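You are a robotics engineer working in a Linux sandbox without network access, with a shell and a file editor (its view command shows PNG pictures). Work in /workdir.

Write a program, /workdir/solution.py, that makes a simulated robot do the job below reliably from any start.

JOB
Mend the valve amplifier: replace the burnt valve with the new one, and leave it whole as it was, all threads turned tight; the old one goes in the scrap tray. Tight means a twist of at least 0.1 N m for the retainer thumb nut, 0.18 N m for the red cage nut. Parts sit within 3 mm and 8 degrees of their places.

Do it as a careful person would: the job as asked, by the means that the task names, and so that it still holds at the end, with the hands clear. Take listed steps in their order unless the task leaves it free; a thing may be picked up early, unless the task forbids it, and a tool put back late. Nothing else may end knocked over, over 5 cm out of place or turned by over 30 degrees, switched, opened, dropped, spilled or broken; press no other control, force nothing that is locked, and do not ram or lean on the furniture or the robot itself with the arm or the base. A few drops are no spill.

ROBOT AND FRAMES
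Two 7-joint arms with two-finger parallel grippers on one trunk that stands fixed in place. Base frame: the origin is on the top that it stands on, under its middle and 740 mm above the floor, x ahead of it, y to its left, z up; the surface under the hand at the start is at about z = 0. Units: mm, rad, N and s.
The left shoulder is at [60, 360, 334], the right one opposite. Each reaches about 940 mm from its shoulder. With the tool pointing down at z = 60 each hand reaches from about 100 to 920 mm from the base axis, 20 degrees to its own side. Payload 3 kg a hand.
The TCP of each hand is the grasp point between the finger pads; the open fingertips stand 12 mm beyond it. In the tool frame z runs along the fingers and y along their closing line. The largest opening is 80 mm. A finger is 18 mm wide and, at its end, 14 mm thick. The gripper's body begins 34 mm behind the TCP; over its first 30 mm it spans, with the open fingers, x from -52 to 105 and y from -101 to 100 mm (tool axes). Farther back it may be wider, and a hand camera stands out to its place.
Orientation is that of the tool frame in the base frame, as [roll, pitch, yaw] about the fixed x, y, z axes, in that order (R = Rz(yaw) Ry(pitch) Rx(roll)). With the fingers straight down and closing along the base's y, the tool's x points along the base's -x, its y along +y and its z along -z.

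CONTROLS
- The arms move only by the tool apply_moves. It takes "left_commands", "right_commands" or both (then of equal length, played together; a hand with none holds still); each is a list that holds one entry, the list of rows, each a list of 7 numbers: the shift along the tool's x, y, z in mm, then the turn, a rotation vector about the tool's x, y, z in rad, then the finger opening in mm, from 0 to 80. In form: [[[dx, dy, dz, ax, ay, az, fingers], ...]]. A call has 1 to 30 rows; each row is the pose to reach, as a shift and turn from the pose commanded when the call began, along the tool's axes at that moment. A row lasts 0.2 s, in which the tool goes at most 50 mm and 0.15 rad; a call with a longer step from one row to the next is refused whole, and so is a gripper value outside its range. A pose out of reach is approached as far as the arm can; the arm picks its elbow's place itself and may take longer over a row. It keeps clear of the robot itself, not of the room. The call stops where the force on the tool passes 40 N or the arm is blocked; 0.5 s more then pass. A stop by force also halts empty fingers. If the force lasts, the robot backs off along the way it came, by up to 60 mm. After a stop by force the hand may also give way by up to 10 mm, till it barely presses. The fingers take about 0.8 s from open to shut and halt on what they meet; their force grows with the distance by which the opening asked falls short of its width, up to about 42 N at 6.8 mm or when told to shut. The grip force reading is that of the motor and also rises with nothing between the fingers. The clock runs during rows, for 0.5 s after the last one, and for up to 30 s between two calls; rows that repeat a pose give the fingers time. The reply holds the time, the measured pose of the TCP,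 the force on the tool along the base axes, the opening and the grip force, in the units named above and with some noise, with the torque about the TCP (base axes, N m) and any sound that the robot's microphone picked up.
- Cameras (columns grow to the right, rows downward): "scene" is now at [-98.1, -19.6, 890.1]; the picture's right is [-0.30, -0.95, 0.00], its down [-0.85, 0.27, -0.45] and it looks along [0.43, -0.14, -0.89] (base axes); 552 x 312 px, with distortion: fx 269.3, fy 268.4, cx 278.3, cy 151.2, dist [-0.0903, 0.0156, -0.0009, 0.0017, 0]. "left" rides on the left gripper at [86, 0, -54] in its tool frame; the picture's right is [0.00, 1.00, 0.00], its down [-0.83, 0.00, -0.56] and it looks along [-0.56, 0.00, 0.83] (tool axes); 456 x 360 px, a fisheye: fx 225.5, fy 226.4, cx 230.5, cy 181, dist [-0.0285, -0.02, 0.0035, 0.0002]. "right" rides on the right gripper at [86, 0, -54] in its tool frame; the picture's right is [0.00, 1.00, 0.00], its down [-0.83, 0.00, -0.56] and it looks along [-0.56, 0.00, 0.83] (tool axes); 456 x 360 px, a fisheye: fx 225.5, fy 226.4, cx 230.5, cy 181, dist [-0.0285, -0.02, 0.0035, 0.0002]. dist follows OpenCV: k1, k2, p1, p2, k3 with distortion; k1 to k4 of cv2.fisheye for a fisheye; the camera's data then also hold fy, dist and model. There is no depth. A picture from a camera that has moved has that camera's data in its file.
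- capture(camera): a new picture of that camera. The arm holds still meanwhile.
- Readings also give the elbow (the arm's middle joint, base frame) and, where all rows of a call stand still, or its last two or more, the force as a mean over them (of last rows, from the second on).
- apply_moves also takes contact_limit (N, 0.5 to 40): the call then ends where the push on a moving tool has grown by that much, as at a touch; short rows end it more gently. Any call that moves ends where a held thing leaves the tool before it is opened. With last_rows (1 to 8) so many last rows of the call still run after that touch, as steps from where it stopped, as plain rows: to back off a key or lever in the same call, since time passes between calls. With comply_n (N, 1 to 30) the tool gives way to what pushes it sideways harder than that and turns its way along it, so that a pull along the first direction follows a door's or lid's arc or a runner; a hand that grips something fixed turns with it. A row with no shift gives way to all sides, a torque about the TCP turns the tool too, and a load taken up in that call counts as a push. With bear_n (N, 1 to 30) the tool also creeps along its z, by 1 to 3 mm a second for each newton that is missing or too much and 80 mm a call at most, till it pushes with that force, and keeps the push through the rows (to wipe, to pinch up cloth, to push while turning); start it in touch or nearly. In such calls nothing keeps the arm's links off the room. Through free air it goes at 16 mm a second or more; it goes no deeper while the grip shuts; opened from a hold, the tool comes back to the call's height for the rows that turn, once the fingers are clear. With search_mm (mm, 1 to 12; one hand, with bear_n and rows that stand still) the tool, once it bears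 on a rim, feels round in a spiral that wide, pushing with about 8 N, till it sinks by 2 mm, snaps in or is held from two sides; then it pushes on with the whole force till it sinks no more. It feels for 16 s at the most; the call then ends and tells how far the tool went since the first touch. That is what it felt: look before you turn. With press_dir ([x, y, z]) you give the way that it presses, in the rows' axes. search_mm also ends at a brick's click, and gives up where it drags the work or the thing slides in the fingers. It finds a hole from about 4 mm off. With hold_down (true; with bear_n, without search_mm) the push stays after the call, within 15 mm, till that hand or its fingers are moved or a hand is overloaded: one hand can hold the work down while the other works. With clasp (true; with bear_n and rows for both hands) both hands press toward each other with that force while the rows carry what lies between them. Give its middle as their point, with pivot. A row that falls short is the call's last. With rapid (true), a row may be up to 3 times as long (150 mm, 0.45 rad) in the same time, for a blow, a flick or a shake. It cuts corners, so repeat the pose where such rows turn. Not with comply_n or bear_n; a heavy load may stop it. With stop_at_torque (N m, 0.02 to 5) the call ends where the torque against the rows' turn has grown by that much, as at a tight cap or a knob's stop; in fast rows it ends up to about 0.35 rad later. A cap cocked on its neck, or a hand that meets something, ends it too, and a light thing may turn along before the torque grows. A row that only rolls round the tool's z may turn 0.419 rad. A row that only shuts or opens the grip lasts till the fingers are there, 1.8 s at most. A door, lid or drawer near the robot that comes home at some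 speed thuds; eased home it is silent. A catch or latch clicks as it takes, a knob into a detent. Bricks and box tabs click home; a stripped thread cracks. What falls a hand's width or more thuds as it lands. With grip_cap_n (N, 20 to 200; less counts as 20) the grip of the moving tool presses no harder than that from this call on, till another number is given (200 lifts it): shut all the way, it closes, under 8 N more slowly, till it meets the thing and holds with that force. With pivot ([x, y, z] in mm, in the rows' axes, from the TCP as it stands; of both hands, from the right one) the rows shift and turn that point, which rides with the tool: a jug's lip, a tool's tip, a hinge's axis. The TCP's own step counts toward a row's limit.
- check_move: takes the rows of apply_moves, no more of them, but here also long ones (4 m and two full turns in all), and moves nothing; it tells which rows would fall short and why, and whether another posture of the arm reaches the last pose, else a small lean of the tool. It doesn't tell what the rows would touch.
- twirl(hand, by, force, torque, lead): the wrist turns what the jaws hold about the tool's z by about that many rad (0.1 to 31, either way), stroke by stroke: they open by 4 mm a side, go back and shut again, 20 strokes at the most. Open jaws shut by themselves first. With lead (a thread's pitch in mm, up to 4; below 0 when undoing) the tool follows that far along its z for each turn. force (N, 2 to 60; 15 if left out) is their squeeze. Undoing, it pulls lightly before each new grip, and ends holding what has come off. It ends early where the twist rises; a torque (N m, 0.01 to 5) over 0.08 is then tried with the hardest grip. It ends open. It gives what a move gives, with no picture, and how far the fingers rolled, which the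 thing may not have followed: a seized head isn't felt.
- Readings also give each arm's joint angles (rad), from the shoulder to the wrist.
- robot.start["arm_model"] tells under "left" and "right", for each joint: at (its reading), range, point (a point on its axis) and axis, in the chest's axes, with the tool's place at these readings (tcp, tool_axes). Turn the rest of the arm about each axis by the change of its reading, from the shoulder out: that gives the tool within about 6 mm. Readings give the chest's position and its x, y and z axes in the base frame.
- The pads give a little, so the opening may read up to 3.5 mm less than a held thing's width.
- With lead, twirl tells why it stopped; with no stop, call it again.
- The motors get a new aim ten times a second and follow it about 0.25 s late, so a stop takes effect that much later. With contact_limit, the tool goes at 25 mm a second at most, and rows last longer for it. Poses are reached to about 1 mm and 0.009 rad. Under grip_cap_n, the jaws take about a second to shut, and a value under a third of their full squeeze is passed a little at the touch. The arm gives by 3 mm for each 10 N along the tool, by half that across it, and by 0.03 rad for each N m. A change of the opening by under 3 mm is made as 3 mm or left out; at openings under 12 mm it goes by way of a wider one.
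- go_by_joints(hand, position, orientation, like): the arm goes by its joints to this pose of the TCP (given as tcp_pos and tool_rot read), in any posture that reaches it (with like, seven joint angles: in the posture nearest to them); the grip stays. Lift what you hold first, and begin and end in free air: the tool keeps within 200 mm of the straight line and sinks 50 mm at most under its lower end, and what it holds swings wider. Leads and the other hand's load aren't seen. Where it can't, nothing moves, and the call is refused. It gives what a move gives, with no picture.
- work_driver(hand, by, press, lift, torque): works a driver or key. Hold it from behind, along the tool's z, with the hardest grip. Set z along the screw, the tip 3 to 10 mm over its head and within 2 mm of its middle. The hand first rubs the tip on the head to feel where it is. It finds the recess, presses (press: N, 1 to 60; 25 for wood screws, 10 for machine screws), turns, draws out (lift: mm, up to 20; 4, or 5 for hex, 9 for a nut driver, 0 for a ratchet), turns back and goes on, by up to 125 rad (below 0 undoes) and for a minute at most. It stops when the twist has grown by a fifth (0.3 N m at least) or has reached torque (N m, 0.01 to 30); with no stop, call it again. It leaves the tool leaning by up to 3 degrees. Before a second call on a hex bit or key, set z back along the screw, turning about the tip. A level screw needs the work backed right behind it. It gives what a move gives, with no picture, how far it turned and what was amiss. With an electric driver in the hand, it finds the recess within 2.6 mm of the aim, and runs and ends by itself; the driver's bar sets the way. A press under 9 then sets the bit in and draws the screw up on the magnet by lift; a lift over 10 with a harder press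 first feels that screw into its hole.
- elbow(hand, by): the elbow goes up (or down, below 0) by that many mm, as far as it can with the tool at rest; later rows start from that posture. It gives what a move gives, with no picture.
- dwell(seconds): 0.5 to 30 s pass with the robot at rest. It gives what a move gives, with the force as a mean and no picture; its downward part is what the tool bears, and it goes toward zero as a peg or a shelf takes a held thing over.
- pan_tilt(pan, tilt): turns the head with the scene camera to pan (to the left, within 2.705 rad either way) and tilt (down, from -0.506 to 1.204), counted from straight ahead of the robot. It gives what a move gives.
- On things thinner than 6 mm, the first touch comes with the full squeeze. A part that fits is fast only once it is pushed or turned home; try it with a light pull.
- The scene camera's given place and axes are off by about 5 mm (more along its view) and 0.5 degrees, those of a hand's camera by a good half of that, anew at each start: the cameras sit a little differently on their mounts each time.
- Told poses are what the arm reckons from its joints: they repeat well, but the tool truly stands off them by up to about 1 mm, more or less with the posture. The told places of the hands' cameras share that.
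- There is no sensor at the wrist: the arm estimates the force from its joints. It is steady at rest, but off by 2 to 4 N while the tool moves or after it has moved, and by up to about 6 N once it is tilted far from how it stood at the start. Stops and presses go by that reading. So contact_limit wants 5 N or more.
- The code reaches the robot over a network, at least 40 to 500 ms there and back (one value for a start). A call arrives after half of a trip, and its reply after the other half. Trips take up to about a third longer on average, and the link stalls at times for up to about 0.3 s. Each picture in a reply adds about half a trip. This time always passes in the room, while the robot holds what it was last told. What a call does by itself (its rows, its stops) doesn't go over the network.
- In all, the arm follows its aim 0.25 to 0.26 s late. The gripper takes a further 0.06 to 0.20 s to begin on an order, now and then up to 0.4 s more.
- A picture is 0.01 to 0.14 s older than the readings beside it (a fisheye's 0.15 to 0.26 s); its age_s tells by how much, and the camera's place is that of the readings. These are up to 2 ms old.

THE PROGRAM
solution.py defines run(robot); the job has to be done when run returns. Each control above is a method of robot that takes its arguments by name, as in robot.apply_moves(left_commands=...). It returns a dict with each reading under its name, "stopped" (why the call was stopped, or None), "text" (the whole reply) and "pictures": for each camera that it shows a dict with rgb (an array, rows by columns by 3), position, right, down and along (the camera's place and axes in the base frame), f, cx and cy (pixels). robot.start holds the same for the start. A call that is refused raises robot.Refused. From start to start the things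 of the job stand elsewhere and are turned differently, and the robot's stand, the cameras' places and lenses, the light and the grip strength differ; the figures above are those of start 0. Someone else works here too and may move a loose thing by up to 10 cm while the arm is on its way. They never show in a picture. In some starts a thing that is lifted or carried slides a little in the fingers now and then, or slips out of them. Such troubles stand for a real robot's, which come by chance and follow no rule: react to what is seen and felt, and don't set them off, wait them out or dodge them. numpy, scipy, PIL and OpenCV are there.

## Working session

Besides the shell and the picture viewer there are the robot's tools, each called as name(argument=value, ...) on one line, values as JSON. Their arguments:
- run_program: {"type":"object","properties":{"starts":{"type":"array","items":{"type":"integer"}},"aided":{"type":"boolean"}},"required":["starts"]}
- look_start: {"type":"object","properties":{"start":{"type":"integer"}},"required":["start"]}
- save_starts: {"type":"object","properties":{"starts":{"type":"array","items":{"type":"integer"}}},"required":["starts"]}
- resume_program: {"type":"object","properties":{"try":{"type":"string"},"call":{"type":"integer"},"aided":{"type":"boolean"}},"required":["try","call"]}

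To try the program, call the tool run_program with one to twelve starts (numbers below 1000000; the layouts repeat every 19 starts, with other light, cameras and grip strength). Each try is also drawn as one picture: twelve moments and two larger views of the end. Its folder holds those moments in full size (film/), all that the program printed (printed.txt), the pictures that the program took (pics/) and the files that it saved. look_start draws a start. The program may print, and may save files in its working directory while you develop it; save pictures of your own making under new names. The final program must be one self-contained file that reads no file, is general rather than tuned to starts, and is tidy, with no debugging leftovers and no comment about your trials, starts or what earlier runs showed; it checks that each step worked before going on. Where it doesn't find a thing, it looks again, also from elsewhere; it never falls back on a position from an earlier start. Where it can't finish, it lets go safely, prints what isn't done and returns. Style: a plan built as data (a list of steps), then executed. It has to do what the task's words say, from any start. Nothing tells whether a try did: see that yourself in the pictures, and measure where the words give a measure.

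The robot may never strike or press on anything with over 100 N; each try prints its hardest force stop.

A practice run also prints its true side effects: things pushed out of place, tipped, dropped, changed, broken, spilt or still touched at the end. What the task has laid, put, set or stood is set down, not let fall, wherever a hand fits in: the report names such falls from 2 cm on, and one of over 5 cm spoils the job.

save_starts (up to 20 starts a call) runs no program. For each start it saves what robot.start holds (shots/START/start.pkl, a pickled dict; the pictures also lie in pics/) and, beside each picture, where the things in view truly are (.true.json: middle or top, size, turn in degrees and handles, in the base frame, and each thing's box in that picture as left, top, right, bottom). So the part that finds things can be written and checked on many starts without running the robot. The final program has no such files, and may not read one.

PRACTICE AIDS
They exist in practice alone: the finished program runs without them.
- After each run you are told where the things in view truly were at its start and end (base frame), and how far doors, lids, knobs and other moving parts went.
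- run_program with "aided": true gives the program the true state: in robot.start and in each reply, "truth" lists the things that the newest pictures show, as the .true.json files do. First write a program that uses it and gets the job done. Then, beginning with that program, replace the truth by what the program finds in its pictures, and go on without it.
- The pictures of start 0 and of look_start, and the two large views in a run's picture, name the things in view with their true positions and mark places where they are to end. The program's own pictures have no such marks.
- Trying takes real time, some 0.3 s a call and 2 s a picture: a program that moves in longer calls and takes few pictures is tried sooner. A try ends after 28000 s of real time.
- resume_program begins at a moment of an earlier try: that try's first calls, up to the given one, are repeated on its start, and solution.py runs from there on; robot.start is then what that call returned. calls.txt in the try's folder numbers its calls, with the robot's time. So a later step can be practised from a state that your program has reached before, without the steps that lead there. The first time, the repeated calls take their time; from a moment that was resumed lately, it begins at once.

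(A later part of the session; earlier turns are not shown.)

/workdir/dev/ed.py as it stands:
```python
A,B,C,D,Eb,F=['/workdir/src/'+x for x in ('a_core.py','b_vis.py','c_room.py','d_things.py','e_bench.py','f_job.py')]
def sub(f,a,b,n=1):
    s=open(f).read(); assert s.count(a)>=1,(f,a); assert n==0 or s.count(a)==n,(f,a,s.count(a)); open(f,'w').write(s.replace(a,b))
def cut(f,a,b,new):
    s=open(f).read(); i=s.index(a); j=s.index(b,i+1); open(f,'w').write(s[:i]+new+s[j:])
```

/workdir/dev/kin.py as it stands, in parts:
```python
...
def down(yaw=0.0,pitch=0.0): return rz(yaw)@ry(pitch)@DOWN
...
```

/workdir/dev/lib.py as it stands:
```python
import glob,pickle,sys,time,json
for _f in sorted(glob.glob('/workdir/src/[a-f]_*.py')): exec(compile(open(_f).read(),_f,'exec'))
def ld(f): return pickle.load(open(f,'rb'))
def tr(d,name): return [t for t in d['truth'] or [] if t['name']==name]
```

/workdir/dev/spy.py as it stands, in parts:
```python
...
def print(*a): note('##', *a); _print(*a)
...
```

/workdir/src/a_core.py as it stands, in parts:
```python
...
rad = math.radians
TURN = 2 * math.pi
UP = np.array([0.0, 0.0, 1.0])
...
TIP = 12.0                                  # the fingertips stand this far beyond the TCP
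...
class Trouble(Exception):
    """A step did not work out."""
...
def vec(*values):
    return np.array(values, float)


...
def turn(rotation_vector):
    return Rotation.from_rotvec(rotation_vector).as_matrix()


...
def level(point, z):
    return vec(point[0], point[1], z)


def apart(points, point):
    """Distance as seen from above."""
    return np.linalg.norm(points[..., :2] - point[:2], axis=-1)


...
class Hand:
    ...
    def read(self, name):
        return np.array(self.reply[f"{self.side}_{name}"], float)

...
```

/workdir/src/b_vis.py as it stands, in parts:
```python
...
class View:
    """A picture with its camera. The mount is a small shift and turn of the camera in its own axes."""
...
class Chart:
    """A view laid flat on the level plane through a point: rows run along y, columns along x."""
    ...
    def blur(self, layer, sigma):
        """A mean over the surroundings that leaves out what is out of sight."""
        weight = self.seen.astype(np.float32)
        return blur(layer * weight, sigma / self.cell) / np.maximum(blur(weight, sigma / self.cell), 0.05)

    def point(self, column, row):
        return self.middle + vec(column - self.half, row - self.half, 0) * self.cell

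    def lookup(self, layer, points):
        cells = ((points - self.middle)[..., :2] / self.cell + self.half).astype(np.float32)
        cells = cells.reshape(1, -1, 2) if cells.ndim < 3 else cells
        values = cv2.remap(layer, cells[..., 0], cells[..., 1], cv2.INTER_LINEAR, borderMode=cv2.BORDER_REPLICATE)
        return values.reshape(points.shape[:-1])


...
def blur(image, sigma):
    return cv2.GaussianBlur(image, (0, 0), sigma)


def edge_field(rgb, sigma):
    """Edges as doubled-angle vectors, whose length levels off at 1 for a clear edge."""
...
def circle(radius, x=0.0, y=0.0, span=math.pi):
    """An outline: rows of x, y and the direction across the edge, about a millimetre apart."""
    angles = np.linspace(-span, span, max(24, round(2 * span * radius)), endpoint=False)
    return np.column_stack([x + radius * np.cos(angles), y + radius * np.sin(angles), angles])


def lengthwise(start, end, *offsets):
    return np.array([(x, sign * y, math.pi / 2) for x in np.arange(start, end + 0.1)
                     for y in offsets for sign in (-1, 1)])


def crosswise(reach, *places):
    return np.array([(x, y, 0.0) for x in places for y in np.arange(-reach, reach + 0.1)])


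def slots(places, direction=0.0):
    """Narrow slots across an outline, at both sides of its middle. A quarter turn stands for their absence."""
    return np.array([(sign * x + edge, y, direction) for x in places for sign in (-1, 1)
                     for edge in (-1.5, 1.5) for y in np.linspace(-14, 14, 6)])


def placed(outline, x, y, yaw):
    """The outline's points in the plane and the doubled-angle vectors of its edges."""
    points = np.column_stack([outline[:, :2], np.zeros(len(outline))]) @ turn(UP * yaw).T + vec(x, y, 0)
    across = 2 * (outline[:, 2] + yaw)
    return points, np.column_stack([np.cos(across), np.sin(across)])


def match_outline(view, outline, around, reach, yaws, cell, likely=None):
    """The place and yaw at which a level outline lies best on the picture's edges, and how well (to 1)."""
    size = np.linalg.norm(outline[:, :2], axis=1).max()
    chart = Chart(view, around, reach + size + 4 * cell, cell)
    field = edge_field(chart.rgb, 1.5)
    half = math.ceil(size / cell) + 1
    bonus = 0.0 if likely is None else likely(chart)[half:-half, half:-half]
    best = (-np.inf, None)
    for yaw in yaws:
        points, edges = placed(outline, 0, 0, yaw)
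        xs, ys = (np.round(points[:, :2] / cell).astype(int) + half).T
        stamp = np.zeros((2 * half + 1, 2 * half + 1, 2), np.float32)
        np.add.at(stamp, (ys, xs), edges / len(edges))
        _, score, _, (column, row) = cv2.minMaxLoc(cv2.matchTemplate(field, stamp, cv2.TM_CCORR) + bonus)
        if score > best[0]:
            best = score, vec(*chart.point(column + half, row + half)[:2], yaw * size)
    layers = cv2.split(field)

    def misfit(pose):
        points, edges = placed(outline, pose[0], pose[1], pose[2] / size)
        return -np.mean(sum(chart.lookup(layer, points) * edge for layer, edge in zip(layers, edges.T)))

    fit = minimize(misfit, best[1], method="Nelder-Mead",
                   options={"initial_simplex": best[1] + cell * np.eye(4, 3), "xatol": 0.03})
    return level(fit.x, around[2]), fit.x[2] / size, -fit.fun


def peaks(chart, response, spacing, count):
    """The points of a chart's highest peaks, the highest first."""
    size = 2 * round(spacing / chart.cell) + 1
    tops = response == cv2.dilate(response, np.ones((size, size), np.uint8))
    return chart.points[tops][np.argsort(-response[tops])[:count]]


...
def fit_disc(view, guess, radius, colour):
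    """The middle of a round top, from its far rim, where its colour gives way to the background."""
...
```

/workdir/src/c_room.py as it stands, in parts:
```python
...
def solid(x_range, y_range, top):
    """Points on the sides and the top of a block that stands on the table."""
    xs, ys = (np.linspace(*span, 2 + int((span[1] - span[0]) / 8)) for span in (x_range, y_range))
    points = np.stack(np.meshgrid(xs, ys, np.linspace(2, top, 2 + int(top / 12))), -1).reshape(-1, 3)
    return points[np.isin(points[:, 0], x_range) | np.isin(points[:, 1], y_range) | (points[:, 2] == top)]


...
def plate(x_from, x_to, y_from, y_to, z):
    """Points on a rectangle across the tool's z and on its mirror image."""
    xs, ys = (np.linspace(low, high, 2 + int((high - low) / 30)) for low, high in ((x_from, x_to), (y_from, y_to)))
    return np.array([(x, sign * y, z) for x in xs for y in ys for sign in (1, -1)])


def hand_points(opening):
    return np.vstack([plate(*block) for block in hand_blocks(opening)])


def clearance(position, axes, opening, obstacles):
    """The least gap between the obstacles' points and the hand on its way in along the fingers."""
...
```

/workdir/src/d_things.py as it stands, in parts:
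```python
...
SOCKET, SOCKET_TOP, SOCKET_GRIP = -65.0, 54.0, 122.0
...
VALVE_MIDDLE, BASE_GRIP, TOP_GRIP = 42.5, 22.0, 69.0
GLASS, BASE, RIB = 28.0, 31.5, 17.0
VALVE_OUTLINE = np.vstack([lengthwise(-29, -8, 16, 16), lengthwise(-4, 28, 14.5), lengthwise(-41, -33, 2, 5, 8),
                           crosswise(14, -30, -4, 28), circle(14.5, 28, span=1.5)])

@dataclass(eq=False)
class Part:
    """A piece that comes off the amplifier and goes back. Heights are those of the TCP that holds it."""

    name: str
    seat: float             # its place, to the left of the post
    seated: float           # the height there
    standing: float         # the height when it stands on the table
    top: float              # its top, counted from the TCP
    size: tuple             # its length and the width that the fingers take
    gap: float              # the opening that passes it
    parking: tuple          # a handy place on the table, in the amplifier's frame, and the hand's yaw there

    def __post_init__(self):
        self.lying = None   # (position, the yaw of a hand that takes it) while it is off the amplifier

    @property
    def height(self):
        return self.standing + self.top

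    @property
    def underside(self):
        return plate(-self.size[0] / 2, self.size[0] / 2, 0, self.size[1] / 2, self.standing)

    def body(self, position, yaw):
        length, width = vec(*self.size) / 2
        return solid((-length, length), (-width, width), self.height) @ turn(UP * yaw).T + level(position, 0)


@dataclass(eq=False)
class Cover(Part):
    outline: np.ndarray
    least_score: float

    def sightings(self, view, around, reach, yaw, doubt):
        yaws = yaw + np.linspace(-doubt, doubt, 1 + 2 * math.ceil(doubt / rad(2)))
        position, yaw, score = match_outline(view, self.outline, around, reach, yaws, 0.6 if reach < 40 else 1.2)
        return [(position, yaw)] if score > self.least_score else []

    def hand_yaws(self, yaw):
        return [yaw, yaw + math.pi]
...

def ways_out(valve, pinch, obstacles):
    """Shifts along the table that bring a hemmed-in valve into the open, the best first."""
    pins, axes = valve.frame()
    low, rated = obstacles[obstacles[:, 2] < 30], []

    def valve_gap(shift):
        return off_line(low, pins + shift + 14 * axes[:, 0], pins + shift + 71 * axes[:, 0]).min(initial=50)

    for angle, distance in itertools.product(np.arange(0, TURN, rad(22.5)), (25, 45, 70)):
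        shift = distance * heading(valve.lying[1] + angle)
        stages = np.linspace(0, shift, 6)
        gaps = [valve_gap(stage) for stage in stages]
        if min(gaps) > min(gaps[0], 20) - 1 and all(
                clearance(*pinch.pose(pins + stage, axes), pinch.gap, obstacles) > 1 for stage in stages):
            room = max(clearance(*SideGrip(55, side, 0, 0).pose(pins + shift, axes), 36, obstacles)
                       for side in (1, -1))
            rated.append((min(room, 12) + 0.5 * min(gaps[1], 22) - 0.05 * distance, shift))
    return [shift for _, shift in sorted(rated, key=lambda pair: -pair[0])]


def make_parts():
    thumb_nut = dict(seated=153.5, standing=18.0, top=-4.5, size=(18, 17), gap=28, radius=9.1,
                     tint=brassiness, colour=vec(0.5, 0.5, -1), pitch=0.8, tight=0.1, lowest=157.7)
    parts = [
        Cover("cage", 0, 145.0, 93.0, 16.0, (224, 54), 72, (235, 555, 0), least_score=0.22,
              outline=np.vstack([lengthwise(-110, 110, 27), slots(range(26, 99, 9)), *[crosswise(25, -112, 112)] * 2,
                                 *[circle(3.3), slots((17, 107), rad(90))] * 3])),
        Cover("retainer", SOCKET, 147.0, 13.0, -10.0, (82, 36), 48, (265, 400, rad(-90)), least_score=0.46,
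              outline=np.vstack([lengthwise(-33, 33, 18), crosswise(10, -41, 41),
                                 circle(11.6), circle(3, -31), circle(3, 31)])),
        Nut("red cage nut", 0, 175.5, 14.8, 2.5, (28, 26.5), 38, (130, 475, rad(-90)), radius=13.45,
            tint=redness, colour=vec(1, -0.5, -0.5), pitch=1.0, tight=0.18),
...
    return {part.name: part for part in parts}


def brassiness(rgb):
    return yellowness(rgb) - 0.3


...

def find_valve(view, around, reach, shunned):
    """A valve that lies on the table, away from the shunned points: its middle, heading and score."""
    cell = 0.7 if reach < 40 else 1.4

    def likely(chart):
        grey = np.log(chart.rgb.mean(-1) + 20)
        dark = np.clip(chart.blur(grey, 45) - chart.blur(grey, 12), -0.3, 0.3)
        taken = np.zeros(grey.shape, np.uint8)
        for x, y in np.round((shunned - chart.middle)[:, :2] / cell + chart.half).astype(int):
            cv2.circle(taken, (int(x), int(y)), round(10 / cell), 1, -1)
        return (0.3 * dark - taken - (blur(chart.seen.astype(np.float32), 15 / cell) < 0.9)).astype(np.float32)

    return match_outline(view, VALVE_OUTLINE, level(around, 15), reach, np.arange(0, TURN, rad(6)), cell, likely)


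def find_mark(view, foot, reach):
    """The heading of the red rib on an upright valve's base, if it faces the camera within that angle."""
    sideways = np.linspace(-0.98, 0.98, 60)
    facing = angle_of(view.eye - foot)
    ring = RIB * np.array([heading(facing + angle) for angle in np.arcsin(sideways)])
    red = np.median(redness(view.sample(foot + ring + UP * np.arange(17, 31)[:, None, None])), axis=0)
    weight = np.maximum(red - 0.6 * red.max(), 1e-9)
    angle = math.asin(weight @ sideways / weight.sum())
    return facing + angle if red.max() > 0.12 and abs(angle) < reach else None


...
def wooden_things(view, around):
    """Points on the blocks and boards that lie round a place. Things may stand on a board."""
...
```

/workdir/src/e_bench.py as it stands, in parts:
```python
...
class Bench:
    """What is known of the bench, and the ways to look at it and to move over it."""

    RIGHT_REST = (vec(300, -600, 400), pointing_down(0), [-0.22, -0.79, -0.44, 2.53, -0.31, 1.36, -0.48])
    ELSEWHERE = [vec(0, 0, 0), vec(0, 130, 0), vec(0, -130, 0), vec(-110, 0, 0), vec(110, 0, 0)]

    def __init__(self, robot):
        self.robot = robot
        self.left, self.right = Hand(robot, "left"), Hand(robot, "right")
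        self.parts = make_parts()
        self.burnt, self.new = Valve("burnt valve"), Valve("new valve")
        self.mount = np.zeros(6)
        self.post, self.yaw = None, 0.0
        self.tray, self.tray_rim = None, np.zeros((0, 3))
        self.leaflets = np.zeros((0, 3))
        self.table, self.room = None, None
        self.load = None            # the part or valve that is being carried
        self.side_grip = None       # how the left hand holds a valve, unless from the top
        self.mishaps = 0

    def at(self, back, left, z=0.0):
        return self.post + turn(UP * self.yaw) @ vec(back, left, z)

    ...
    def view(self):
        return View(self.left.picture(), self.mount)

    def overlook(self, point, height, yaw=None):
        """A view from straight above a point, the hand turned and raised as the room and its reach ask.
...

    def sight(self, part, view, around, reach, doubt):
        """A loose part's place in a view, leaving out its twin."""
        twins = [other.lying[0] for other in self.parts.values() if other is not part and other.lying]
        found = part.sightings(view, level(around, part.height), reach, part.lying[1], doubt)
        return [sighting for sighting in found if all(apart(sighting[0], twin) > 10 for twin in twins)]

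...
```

View /workdir/dev/o.png

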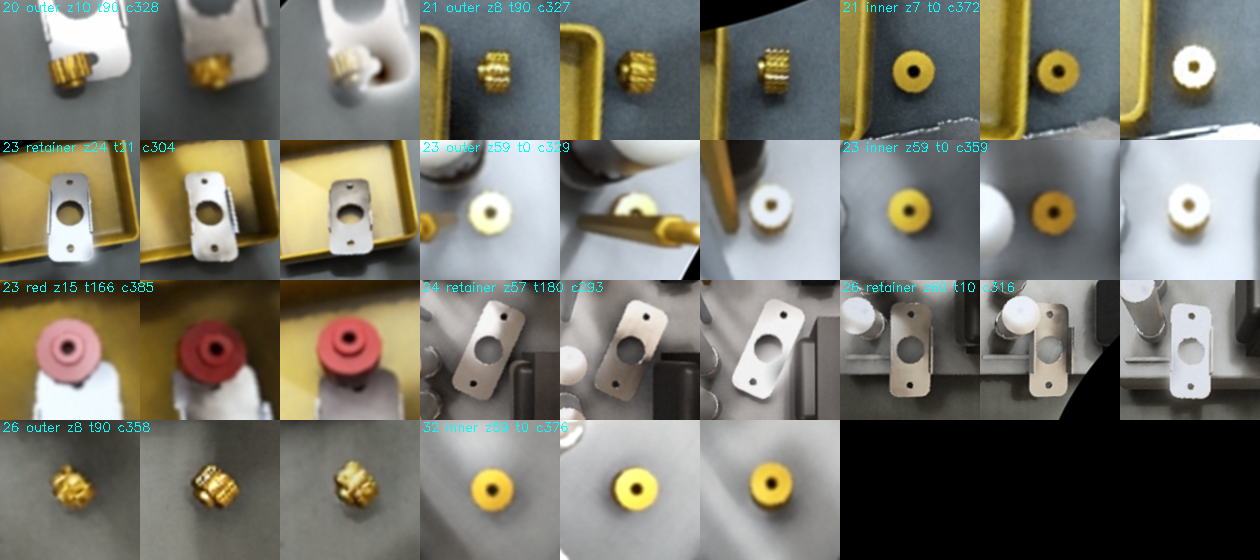

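```bash
cd /workdir; cp -r src dev/old/src_019; python3 - <<'E'
exec(open('/workdir/dev/ed.py').read())
# ---- pictures
cut(B,"def match_outline(","def peaks(",'''def extent(outline):
    return np.linalg.norm(outline[:, :2], axis=1).max()


def match_outline(views, outline, around, reach, yaws, cell, likely=lambda charts: 0 * charts[0].rgb[..., 0]):
    """How well a level outline lies on the edges that the views agree on, at best, with its place and yaw.
    The function `likely` gives a bonus for each place."""
    size = extent(outline)
    charts = [Chart(view, around, reach + size + 4 * cell, cell) for view in views]
    chart, bonus = charts[0], likely(charts).astype(np.float32)
    field = np.mean([edge_field(chart.rgb, 1.5) for chart in charts], axis=0)
    half = math.ceil(size / cell) + 1
    best = (-np.inf, None)
    for yaw in yaws:
        points, edges = placed(outline, 0, 0, yaw)
        xs, ys = (np.round(points[:, :2] / cell).astype(int) + half).T
        stamp = np.zeros((2 * half + 1, 2 * half + 1, 2), np.float32)
        np.add.at(stamp, (ys, xs), edges / len(edges))
        scores = cv2.matchTemplate(field, stamp, cv2.TM_CCORR) + bonus[half:-half, half:-half]
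        _, score, _, (column, row) = cv2.minMaxLoc(scores)
        if score > best[0]:
            best = score, vec(*chart.point(column + half, row + half)[:2], yaw * size)
    layers = cv2.split(field)

    def misfit(pose):
        points, edges = placed(outline, pose[0], pose[1], pose[2] / size)
        return -np.mean(sum(chart.lookup(layer, points) * edge for layer, edge in zip(layers, edges.T)))

    fit = minimize(misfit, best[1], method="Nelder-Mead",
                   options={"initial_simplex": best[1] + cell * np.eye(4, 3), "xatol": 0.03})
    return chart.lookup(bonus, best[1][None])[0] - fit.fun, level(fit.x, around[2]), fit.x[2] / size


''')
# ---- things
cut(D,"VALVE_OUTLINE = ","def ways_out(",'''

@dataclass
class Aspect:
    """One of the ways in which a loose thing can lie, as it looks from above."""

    outline: np.ndarray
    height: float           # of the outline over the ground
    middle: float           # the height at which the fingers take it
    span: float             # the yaws up to this one look different
    tipped: bool = False


@dataclass
class Sighting:
    score: float
    position: np.ndarray
    yaw: float
    aspect: Aspect

    @property
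    def ground(self):
        return self.position[2] - self.aspect.height


@dataclass(eq=False)
class Part:
    """A piece that comes off the amplifier and goes back. Heights are those of the TCP that holds it."""

    name: str
    seat: float             # its place, to the left of the post
    seated: float           # the height there
    standing: float         # the height when it stands on the table
    top: float              # its top, counted from the TCP
    size: tuple             # its length and the width that the fingers take
    gap: float              # the opening that passes it
    parking: tuple          # a handy place on the table, in the amplifier's frame, and the hand's yaw there
    aspects: list           # upright first
    least_score: float

    def __post_init__(self):
        self.lying = None   # (its top, the yaw of a hand that takes it) while it is off the amplifier

    @property
    def height(self):
        return self.standing + self.top

    @property
    def underside(self):
        return plate(-self.size[0] / 2, self.size[0] / 2, 0, self.size[1] / 2, self.standing)

    def body(self, top, yaw):
        length, width = vec(*self.size) / 2
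        return solid((-length, length), (-width, width), top[2]) @ turn(UP * yaw).T + level(top, 0)


class Cover(Part):
    def cue(self, chart):
        return np.zeros(chart.seen.shape)

    def sightings(self, view, around, reach, yaw, doubt):
        yaws = yaw + np.linspace(-doubt, doubt, 1 + 2 * math.ceil(doubt / rad(2)))
        score, position, yaw = match_outline([view], self.aspects[0].outline, around, reach, yaws, 0.6)
        return [(position, yaw)] if score > self.least_score else []

    def hand_yaws(self, yaw):
        return [yaw, yaw + math.pi]


@dataclass(eq=False)
class Nut(Part):
    radius: float
    tint: object            # a function that tells how much a colour is like the nut's
    colour: np.ndarray
    pitch: float
    tight: float            # the twist that is asked for
    lowest: float = 0.0     # the height that keeps the turning fingers off what lies below
    sweep: tuple = None     # the hand's yaws that keep them off the post

    def __post_init__(self):
        super().__post_init__()
        self.undone = 0.0   # how far it has been turned out

    @property
    def on_thread(self):
        return self.seated + self.pitch * max(0, self.undone) / TURN

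    def spots(self, chart):
        """How much of the nut's colour each place has, and how much more than its surroundings."""
        tint = self.tint(chart.rgb)
        core = blur(tint, 0.5 * self.radius / chart.cell)
        return core, core - blur(tint, 1.5 * self.radius / chart.cell)

    def cue(self, chart):
        core, spots = self.spots(chart)
        return np.clip(np.minimum(2 * spots, core), -0.2, 0.25)

    def sightings(self, view, around, reach, yaw=0.0, doubt=None):
        chart = Chart(view, around, reach + 2 * self.radius, 0.6 if reach < 40 else 1.2)
        (core, spots), found = self.spots(chart), []
        for guess in peaks(chart, spots, self.radius, 5):
            if apart(guess, around) < reach + self.radius and chart.lookup(core, guess[None])[0] > 0.15:
                side_in_view = self.height * level(guess - view.eye, 0) / (view.eye - guess)[2]
                middle, sound = fit_disc(view, guess + 0.4 * side_in_view, self.radius, self.colour)
                if sound > 0.6:
                    found.append((middle, yaw))
        return sorted(found, key=lambda sighting: apart(sighting[0], around))

    def hand_yaws(self, yaw):
        return [yaw + rad(angle) for angle in (0, 30, -30, 60, -60, 90, -90, 180)]


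@dataclass(eq=False)
class Valve:
    name: str
    lying: tuple = None     # (its middle, the heading from pins to top) while it is loose

    size, height, least_score = (85, 32), 15.0, 0.36
    aspects = [Aspect(np.vstack([lengthwise(-29, -8, 16, 16), lengthwise(-4, 28, 14.5), lengthwise(-41, -33, 2, 5, 8),
                                 crosswise(14, -30, -4, 28), circle(14.5, 28, span=1.5)]), height, height, TURN)]

    def cue(self, chart):
        grey = np.log(chart.rgb.mean(-1) + 20)
        return 0.3 * np.clip(chart.blur(grey, 45) - chart.blur(grey, 12), -0.3, 0.3)

    def frame(self):
        """The tips of its pins as it lies, and its axes: along it, across it and down."""
        middle, angle = self.lying
        axes = lying_axes(angle) @ turn(vec(0, -0.04, 0))
        return middle - VALVE_MIDDLE * axes[:, 0], axes


def lying_axes(yaw):
    return turn(UP * yaw) @ np.diag([1.0, -1.0, -1.0])


@dataclass
class SideGrip:
    """A way to take a lying thing: that far along it, the TCP that far short of its axis."""

    along: float
    side: int               # 1: the camera toward the thing's top
    pitch: float = 0.0      # the fingers slant toward its foot
    lean: float = 0.0       # the hand leans round its axis
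    short: float = 0.0
    gap: float = 36.0       # the opening on the way in
    spin: float = 0.0       # a round thing can be taken from any side

    def pose(self, origin, axes):
        axes = axes @ turn(UP * self.spin) @ turn(vec(self.lean, 0, 0))
        return (origin + axes @ vec(self.along, 0, -self.short),
                axes @ turn(vec(0, -self.pitch, 0)) @ np.diag([self.side, self.side, 1]))

    @property
    def chord(self):
        """A valve's width where the fingertips end."""
        radius = (GLASS if self.along > VALVE_MIDDLE else BASE) / 2
        above_axis = self.short - TIP * math.cos(self.pitch) - 6 * abs(math.sin(self.pitch))
        return 2 * math.sqrt(radius ** 2 - max(0, above_axis) ** 2)

    @property
    def rights(self):
        """Whether the hand can turn a small thing from this grip by nearly a quarter turn, and still set it down."""
        return self.pitch > rad(15 if self.side == 1 else 45)


def fitting(grips, frame, ground, obstacles, least_gap):
    """Those of the grips that leave the hand room, raised off the ground as needed, the handiest first."""
    obstacles, rated = obstacles[obstacles[:, 2] > ground + 4], []
    obstacles = obstacles[apart(obstacles, frame[0]) < 320]
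    for grip in grips:
        position, axes = grip.pose(*frame)
        most, lowest = max(9, grip.short), position[2] + (hand_points(grip.gap) @ axes[2]).min()
        grip.short += max(0, ground + 1.5 - lowest) / math.cos(grip.lean)
        if grip.short <= most:
            gap = clearance(*grip.pose(*frame), grip.gap, obstacles)
            awkward = 6 * abs(grip.lean) + 3 * abs(grip.pitch) + 0.02 * abs(grip.along - grips[0].along)
            if gap >= least_gap:
                rated.append((min(gap, 8) - awkward - 0.3 * grip.short, grip))
    return [grip for _, grip in sorted(rated, key=lambda pair: -pair[0])]


def valve_grips(valve, obstacles, places, shorts, least_gap):
    grips = [SideGrip(along, side, rad(pitch), rad(lean), short, 36 if along > VALVE_MIDDLE else 40)
             for along, side, pitch, lean, short in itertools.product(
                 places, (1, -1), (0, 15, -15, 30), (0, 8, -8, 15, -15, 22, -22), shorts)]
    return fitting(grips, valve.frame(), valve.lying[0][2] - valve.height, obstacles, least_gap)


def part_grips(part, seen, frame, obstacles):
    """Grips on a part as it is seen to lie; if it is tipped, first those that can right it."""
    spins, leans = ((0,), (0, 10, -10, 20, -20)) if seen.aspect.span else (range(0, 180, 15), (0,))
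    grips = [SideGrip(0, side, rad(pitch), rad(lean), 0, part.gap, rad(spin))
             for side, pitch, lean, spin in itertools.product((-1, 1), (0, 19, -19, 35, -35, 50), leans, spins)]
    grips = fitting(grips, frame, seen.ground, obstacles, 2.5)
    return sorted(grips, key=lambda grip: seen.aspect.tipped and not grip.rights)


''')
sub(D,'''    low, rated = obstacles[obstacles[:, 2] < 30], []
''','''    obstacles = obstacles[obstacles[:, 2] > pins[2] - 11]
    low, rated = obstacles[obstacles[:, 2] < pins[2] + 15], []
''')
sub(D,"SideGrip(55, side, 0, 0)","SideGrip(55, side)")
cut(D,"def make_parts():","def brassiness(",'''def nut_aspects(radius, head, collar, bore, blind):
    """A knurled head on a short collar: upright, on its side and upside down."""
    rim, hole = circle(radius), np.vstack([circle(bore)] * 2)
    flank = np.vstack([lengthwise(-head / 2, head / 2, radius, radius), lengthwise(-head / 2 - 4, -head / 2 - 1, collar),
                       crosswise(radius - 1, head / 2), crosswise(collar - 1, -head / 2 - 4.2),
                       [row for row in crosswise(radius - 1, -head / 2) if abs(row[1]) > collar]])
    return [Aspect(rim if blind else np.vstack([rim, hole]), head + 4.2, head / 2 + 4.2, 0),
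            Aspect(flank, radius, radius, TURN, tipped=True),
            Aspect(np.vstack([rim, hole, circle(collar)]), head, head / 2, 0, tipped=True)]


def make_parts():
    thumb_nut = dict(seated=153.5, standing=18.0, top=-4.5, size=(18, 17), gap=28, least_score=0.45,
                     aspects=nut_aspects(9.1, 9.3, 4.5, 2.2, False), radius=9.1, tint=brassiness,
                     colour=vec(0.5, 0.5, -1), pitch=0.8, tight=0.1, lowest=157.7)
    cage = np.vstack([lengthwise(-110, 110, 27), slots(range(26, 99, 9)), *[crosswise(25, -112, 112)] * 2,
                      *[circle(3.3), slots((17, 107), rad(90))] * 3])
    retainer = np.vstack([lengthwise(-33, 33, 18), crosswise(10, -41, 41), circle(11.6), circle(3, -31), circle(3, 31)])
    parts = [
        Cover("cage", 0, 145.0, 93.0, 16.0, (224, 54), 72, (235, 555, 0), [Aspect(cage, 109, 93, math.pi)], 0.22),
        Cover("retainer", SOCKET, 147.0, 13.0, -10.0, (82, 36), 48, (265, 400, rad(-90)),
              [Aspect(retainer, 3, 8, math.pi)], 0.42),
        Nut("red cage nut", 0, 175.5, 14.8, 2.5, (28, 26.5), 38, (130, 475, rad(-90)),
            nut_aspects(13.45, 13.1, 7, 2.7, True), 0.5, radius=13.45, tint=redness, colour=vec(1, -0.5, -0.5),
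            pitch=1.0, tight=0.18),
        Nut("outer thumb nut", -96, parking=(145, 400, rad(-90)), **thumb_nut),
        Nut("inner thumb nut", -34, parking=(200, 400, rad(-90)), sweep=(rad(-146), rad(-34)), **thumb_nut)]
    return {part.name: part for part in parts}


''')
cut(D,"def find_valve(","def find_mark(",'''def find_loose(thing, views, around, reach, grounds, shunned):
    """The best sighting of a thing that lies in any way on any of the grounds, away from the shunned points."""
    def likely(charts):
        chart = charts[0]
        taken = np.zeros(chart.seen.shape, np.uint8)
        near = shunned[np.abs(shunned[:, 2] - chart.middle[2]) < 12]
        for x, y in np.round((near - chart.middle)[:, :2] / chart.cell + chart.half).astype(int):
            cv2.circle(taken, (int(x), int(y)), round(8 / chart.cell), 1, -1)
        unseen = np.median([~chart.seen for chart in charts], axis=0)
        return np.median([thing.cue(chart) for chart in charts], axis=0) - taken - unseen

    found = []
    for aspect, ground in itertools.product(thing.aspects, grounds):
        size = extent(aspect.outline)
        cell = max(0.4, min(0.7, size / 30)) if reach < 40 else max(1.2, size / 40)
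        yaws = np.linspace(0, aspect.span, max(1, round(aspect.span * size / cell / 3)), endpoint=False)
        found.append(Sighting(*match_outline(views, aspect.outline, level(around, ground + aspect.height),
                                             reach, yaws, cell, likely), aspect))
    return max(found, key=lambda seen: seen.score)


''')
# ---- bench
s=open(Eb).read(); i=s.index("    def sight(self, part")
open(Eb,'w').write(s[:i]+'''    def twins(self, thing):
        """Where the things are that could be taken for this one."""
        if isinstance(thing, Valve):
            return [other.lying[0] for other in (self.burnt, self.new) if other is not thing and other.lying]
        return [other.lying[0] if other.lying else self.at(0, other.seat, other.seated + other.top)
                for other in self.parts.values() if other is not thing and other.size == thing.size]

    def sight(self, part, view, reach, doubt):
        """A standing part's place in a view, near where it was."""
        found = part.sightings(view, part.lying[0], reach, part.lying[1], doubt)
        return [sighting for sighting in found if all(apart(sighting[0], twin) > 10 for twin in self.twins(part))]

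    def views_round(self, point, height, base):
        return [self.overlook(point + base * vec(*offset, 0), height) for offset in ((-0.5, 1), (-0.5, -1), (0, 0))]

    def shunned(self, thing, mistaken=()):
        """Points at which a loose thing cannot be."""
        spread = solid((-0.3 * thing.size[1], 0.3 * thing.size[1]), (-0.3 * thing.size[1], 0.3 * thing.size[1]), 0)
        return np.vstack([self.leaflets, *(place + spread + UP * rise for place in [*self.twins(thing), *mistaken]
                                           for rise in (-15, 0, 15))])

    def examine(self, thing, place, ground):
        """How a loose thing lies, from close above a place and a ground that it is thought to be on."""
        self.close_views = self.views_round(place, ground + thing.height + 115 + thing.size[0], 20 + thing.size[0] / 4)
        on_table = ground < 9 and apart(place, self.tray) > 70
        seen = find_loose(thing, self.close_views, place, 18, [0] if on_table else ground + np.arange(-8, 9, 2),
                          self.shunned(thing))
        return seen if seen.score > thing.least_score else None

    def seek(self, thing, places, grounds):
        """Find a loose thing: where it was last, or else by wide views over the places and a close look at each guess."""
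        seen = thing.lying and self.examine(thing, thing.lying[0], thing.lying[0][2] - thing.height)
        mistaken = []
        for place in places:
            views = [] if seen else self.views_round(place, 300 + thing.size[0], 50)
            for _ in range(2 if views else 0):
                guess = find_loose(thing, views, place, 150, grounds, self.shunned(thing, mistaken))
                if guess.score < 0.6 * thing.least_score:
                    break
                seen = self.examine(thing, guess.position, guess.ground)
                if seen:
                    break
                mistaken.append(guess.position)
        if not seen:
            raise Trouble(f"the {thing.name} is not found")
        return seen

    def round_about(self, thing):
        """Places to look for a thing that has strayed."""
        last = thing.lying[0]
        places = [self.at(40, -60), self.at(80, 200), self.at(180, 440), self.at(-110, 0), self.at(20, -230)]
        return [last] + sorted(places, key=lambda place: apart(place, last))

    def locate_valve(self, valve):
        """Find a loose valve. Returns the points of all that stands near it."""
        if valve.lying:
            seen = self.seek(valve, self.round_about(valve), self.GROUNDS)
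        else:
            places = [(20, -230), (-100, -60), (0, 230), (-60, -400), (200, 420)]
            seen = self.seek(valve, [self.at(*place) for place in places], [0])
        valve.lying = seen.position, seen.yaw
        return np.vstack([self.obstacles(), wooden_things(self.close_views[-1], seen.position)])
''')
sub(Eb,'''vec(-110, 0, 0), vec(110, 0, 0)]
''','''vec(-110, 0, 0), vec(110, 0, 0)]
    GROUNDS = np.arange(0, 170, 7.5)        # the heights at which a fallen thing may have come to rest
''')
sub(Eb,'''        self.mishaps = 0
''','''        self.close_views = []
        self.mishaps = 0
''')
E
cat > dev/t27.py <<'E'
exec(open('dev/lib.py').read())
P=make_parts(); N={'retainer':'retainer','outer':'outer thumb nut','inner':'inner thumb nut','red':'red cage nut'}
for run in sorted(glob.glob('runs/019_*')):
    L=open(run+'/log.txt').read().splitlines()
    for i,l in enumerate(L):
        if l.startswith('DROP') and ' to [' in l:
            pics=[]
            for m in L[i+1:]:
                if m.startswith('DROP') or 'take' in m: break
                if ' PIC ' in m: pics.append(int(m.split()[0]))
            if len(pics)<3: continue
            rel=vec(*eval(l.split(' to ')[1].split(' tilt')[0])); part=P[N[l.split()[1]]]
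            ds=[ld(f'{run}/c{n:04d}.pkl') for n in pics[:3]]; c=ds[0]['post']+rel; V=[View(d['pic'],d['mount']) for d in ds]
            t0=time.time(); g=find_loose(part,V,c+vec(30,40,0),150,Bench.GROUNDS,np.zeros((0,3))); t1=time.time()-t0
            out=[]; A=part.aspects
            for k,a in enumerate(A):
                part.aspects=[a]; s=find_loose(part,V,c,18,g.ground+np.arange(-8,9,2),np.zeros((0,3)))
                out.append('%d: %.2f %s g%.0f y%.0f'%(k,s.score,np.round(s.position-c)[:2].astype(int),s.ground,math.degrees(s.yaw)))
            part.aspects=A
            print(run[-2:],l.split()[1],'z%d'%rel[2],'t'+l.split('tilt ')[1],'| wide %.2f'%g.score,np.round(g.position-c).astype(int),'%.0fs |'%t1,' | '.join(out))
E
python3 dev/t27.py
```

```text
20 outer z10 t90 yaw 163.0 | wide 0.45 [-69 103  29] 11s | 0: 0.17 [-2  2] g22 y-1 | 1: 0.25 [1 2] g24 y5 | 2: 0.16 [0 1] g22 y2
21 outer z8 t90 yaw -89.0 | wide 0.52 [ 3 -1  6] 11s | 0: 0.37 [3 1] g-4 y2 | 1: 0.42 [3 1] g-2 y3 | 2: 0.36 [3 1] g0 y1
21 inner z7 t0 yaw -74.0 | wide 0.93 [2 1 6] 11s | 0: 0.97 [2 1] g-2 y2 | 1: 0.49 [2 1] g-6 y92 | 2: 0.84 [2 1] g2 y0
23 retainer z24 t21 yaw -91.0 | wide 0.48 [-1  1  9] 9s | 0: 0.45 [0 2] g24 y87
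23 outer z59 t0 yaw 69.0 | wide 0.44 [ 53 193  40] 11s | 0: 0.09 [-14   2] g88 y11 | 1: 0.10 [-11   1] g90 y6 | 2: 0.07 [-15   2] g94 y5
23 inner z59 t0 yaw 28.0 | wide 0.83 [0 1 7] 11s | 0: 0.86 [0 1] g50 y-1 | 1: 0.46 [1 2] g48 y51 | 2: 0.77 [0 1] g54 y-0
23 red z15 t166 yaw 72.0 | wide 0.76 [ 0 -1  2] 14s | 0: 0.78 [-1  0] g2 y2 | 1: 0.57 [-1  1] g8 y261 | 2: 0.72 [ 0 -1] g8 y2
24 retainer z57 t180 yaw -65.0 | wide 0.67 [-1  0  6] 9s | 0: 0.69 [-1  0] g58 y115
26 retainer z60 t10 yaw -89.0 | wide 0.56 [ 1  0 -4] 9s | 0: 0.59 [1 0] g54 y91
26 outer z8 t90 yaw 42.0 | wide 0.53 [ 1 -3  6] 11s | 0: 0.44 [3 1] g-2 y-3 | 1: 0.49 [ 3 -2] g0 y311 | 2: 0.40 [4 1] g0 y-2
32 inner z59 t0 yaw -67.0 | wide 0.94 [1 0 7] 12s | 0: 0.96 [1 0] g52 y2 | 1: 0.53 [1 0] g50 y94 | 2: 0.84 [1 0] g56 y2
```

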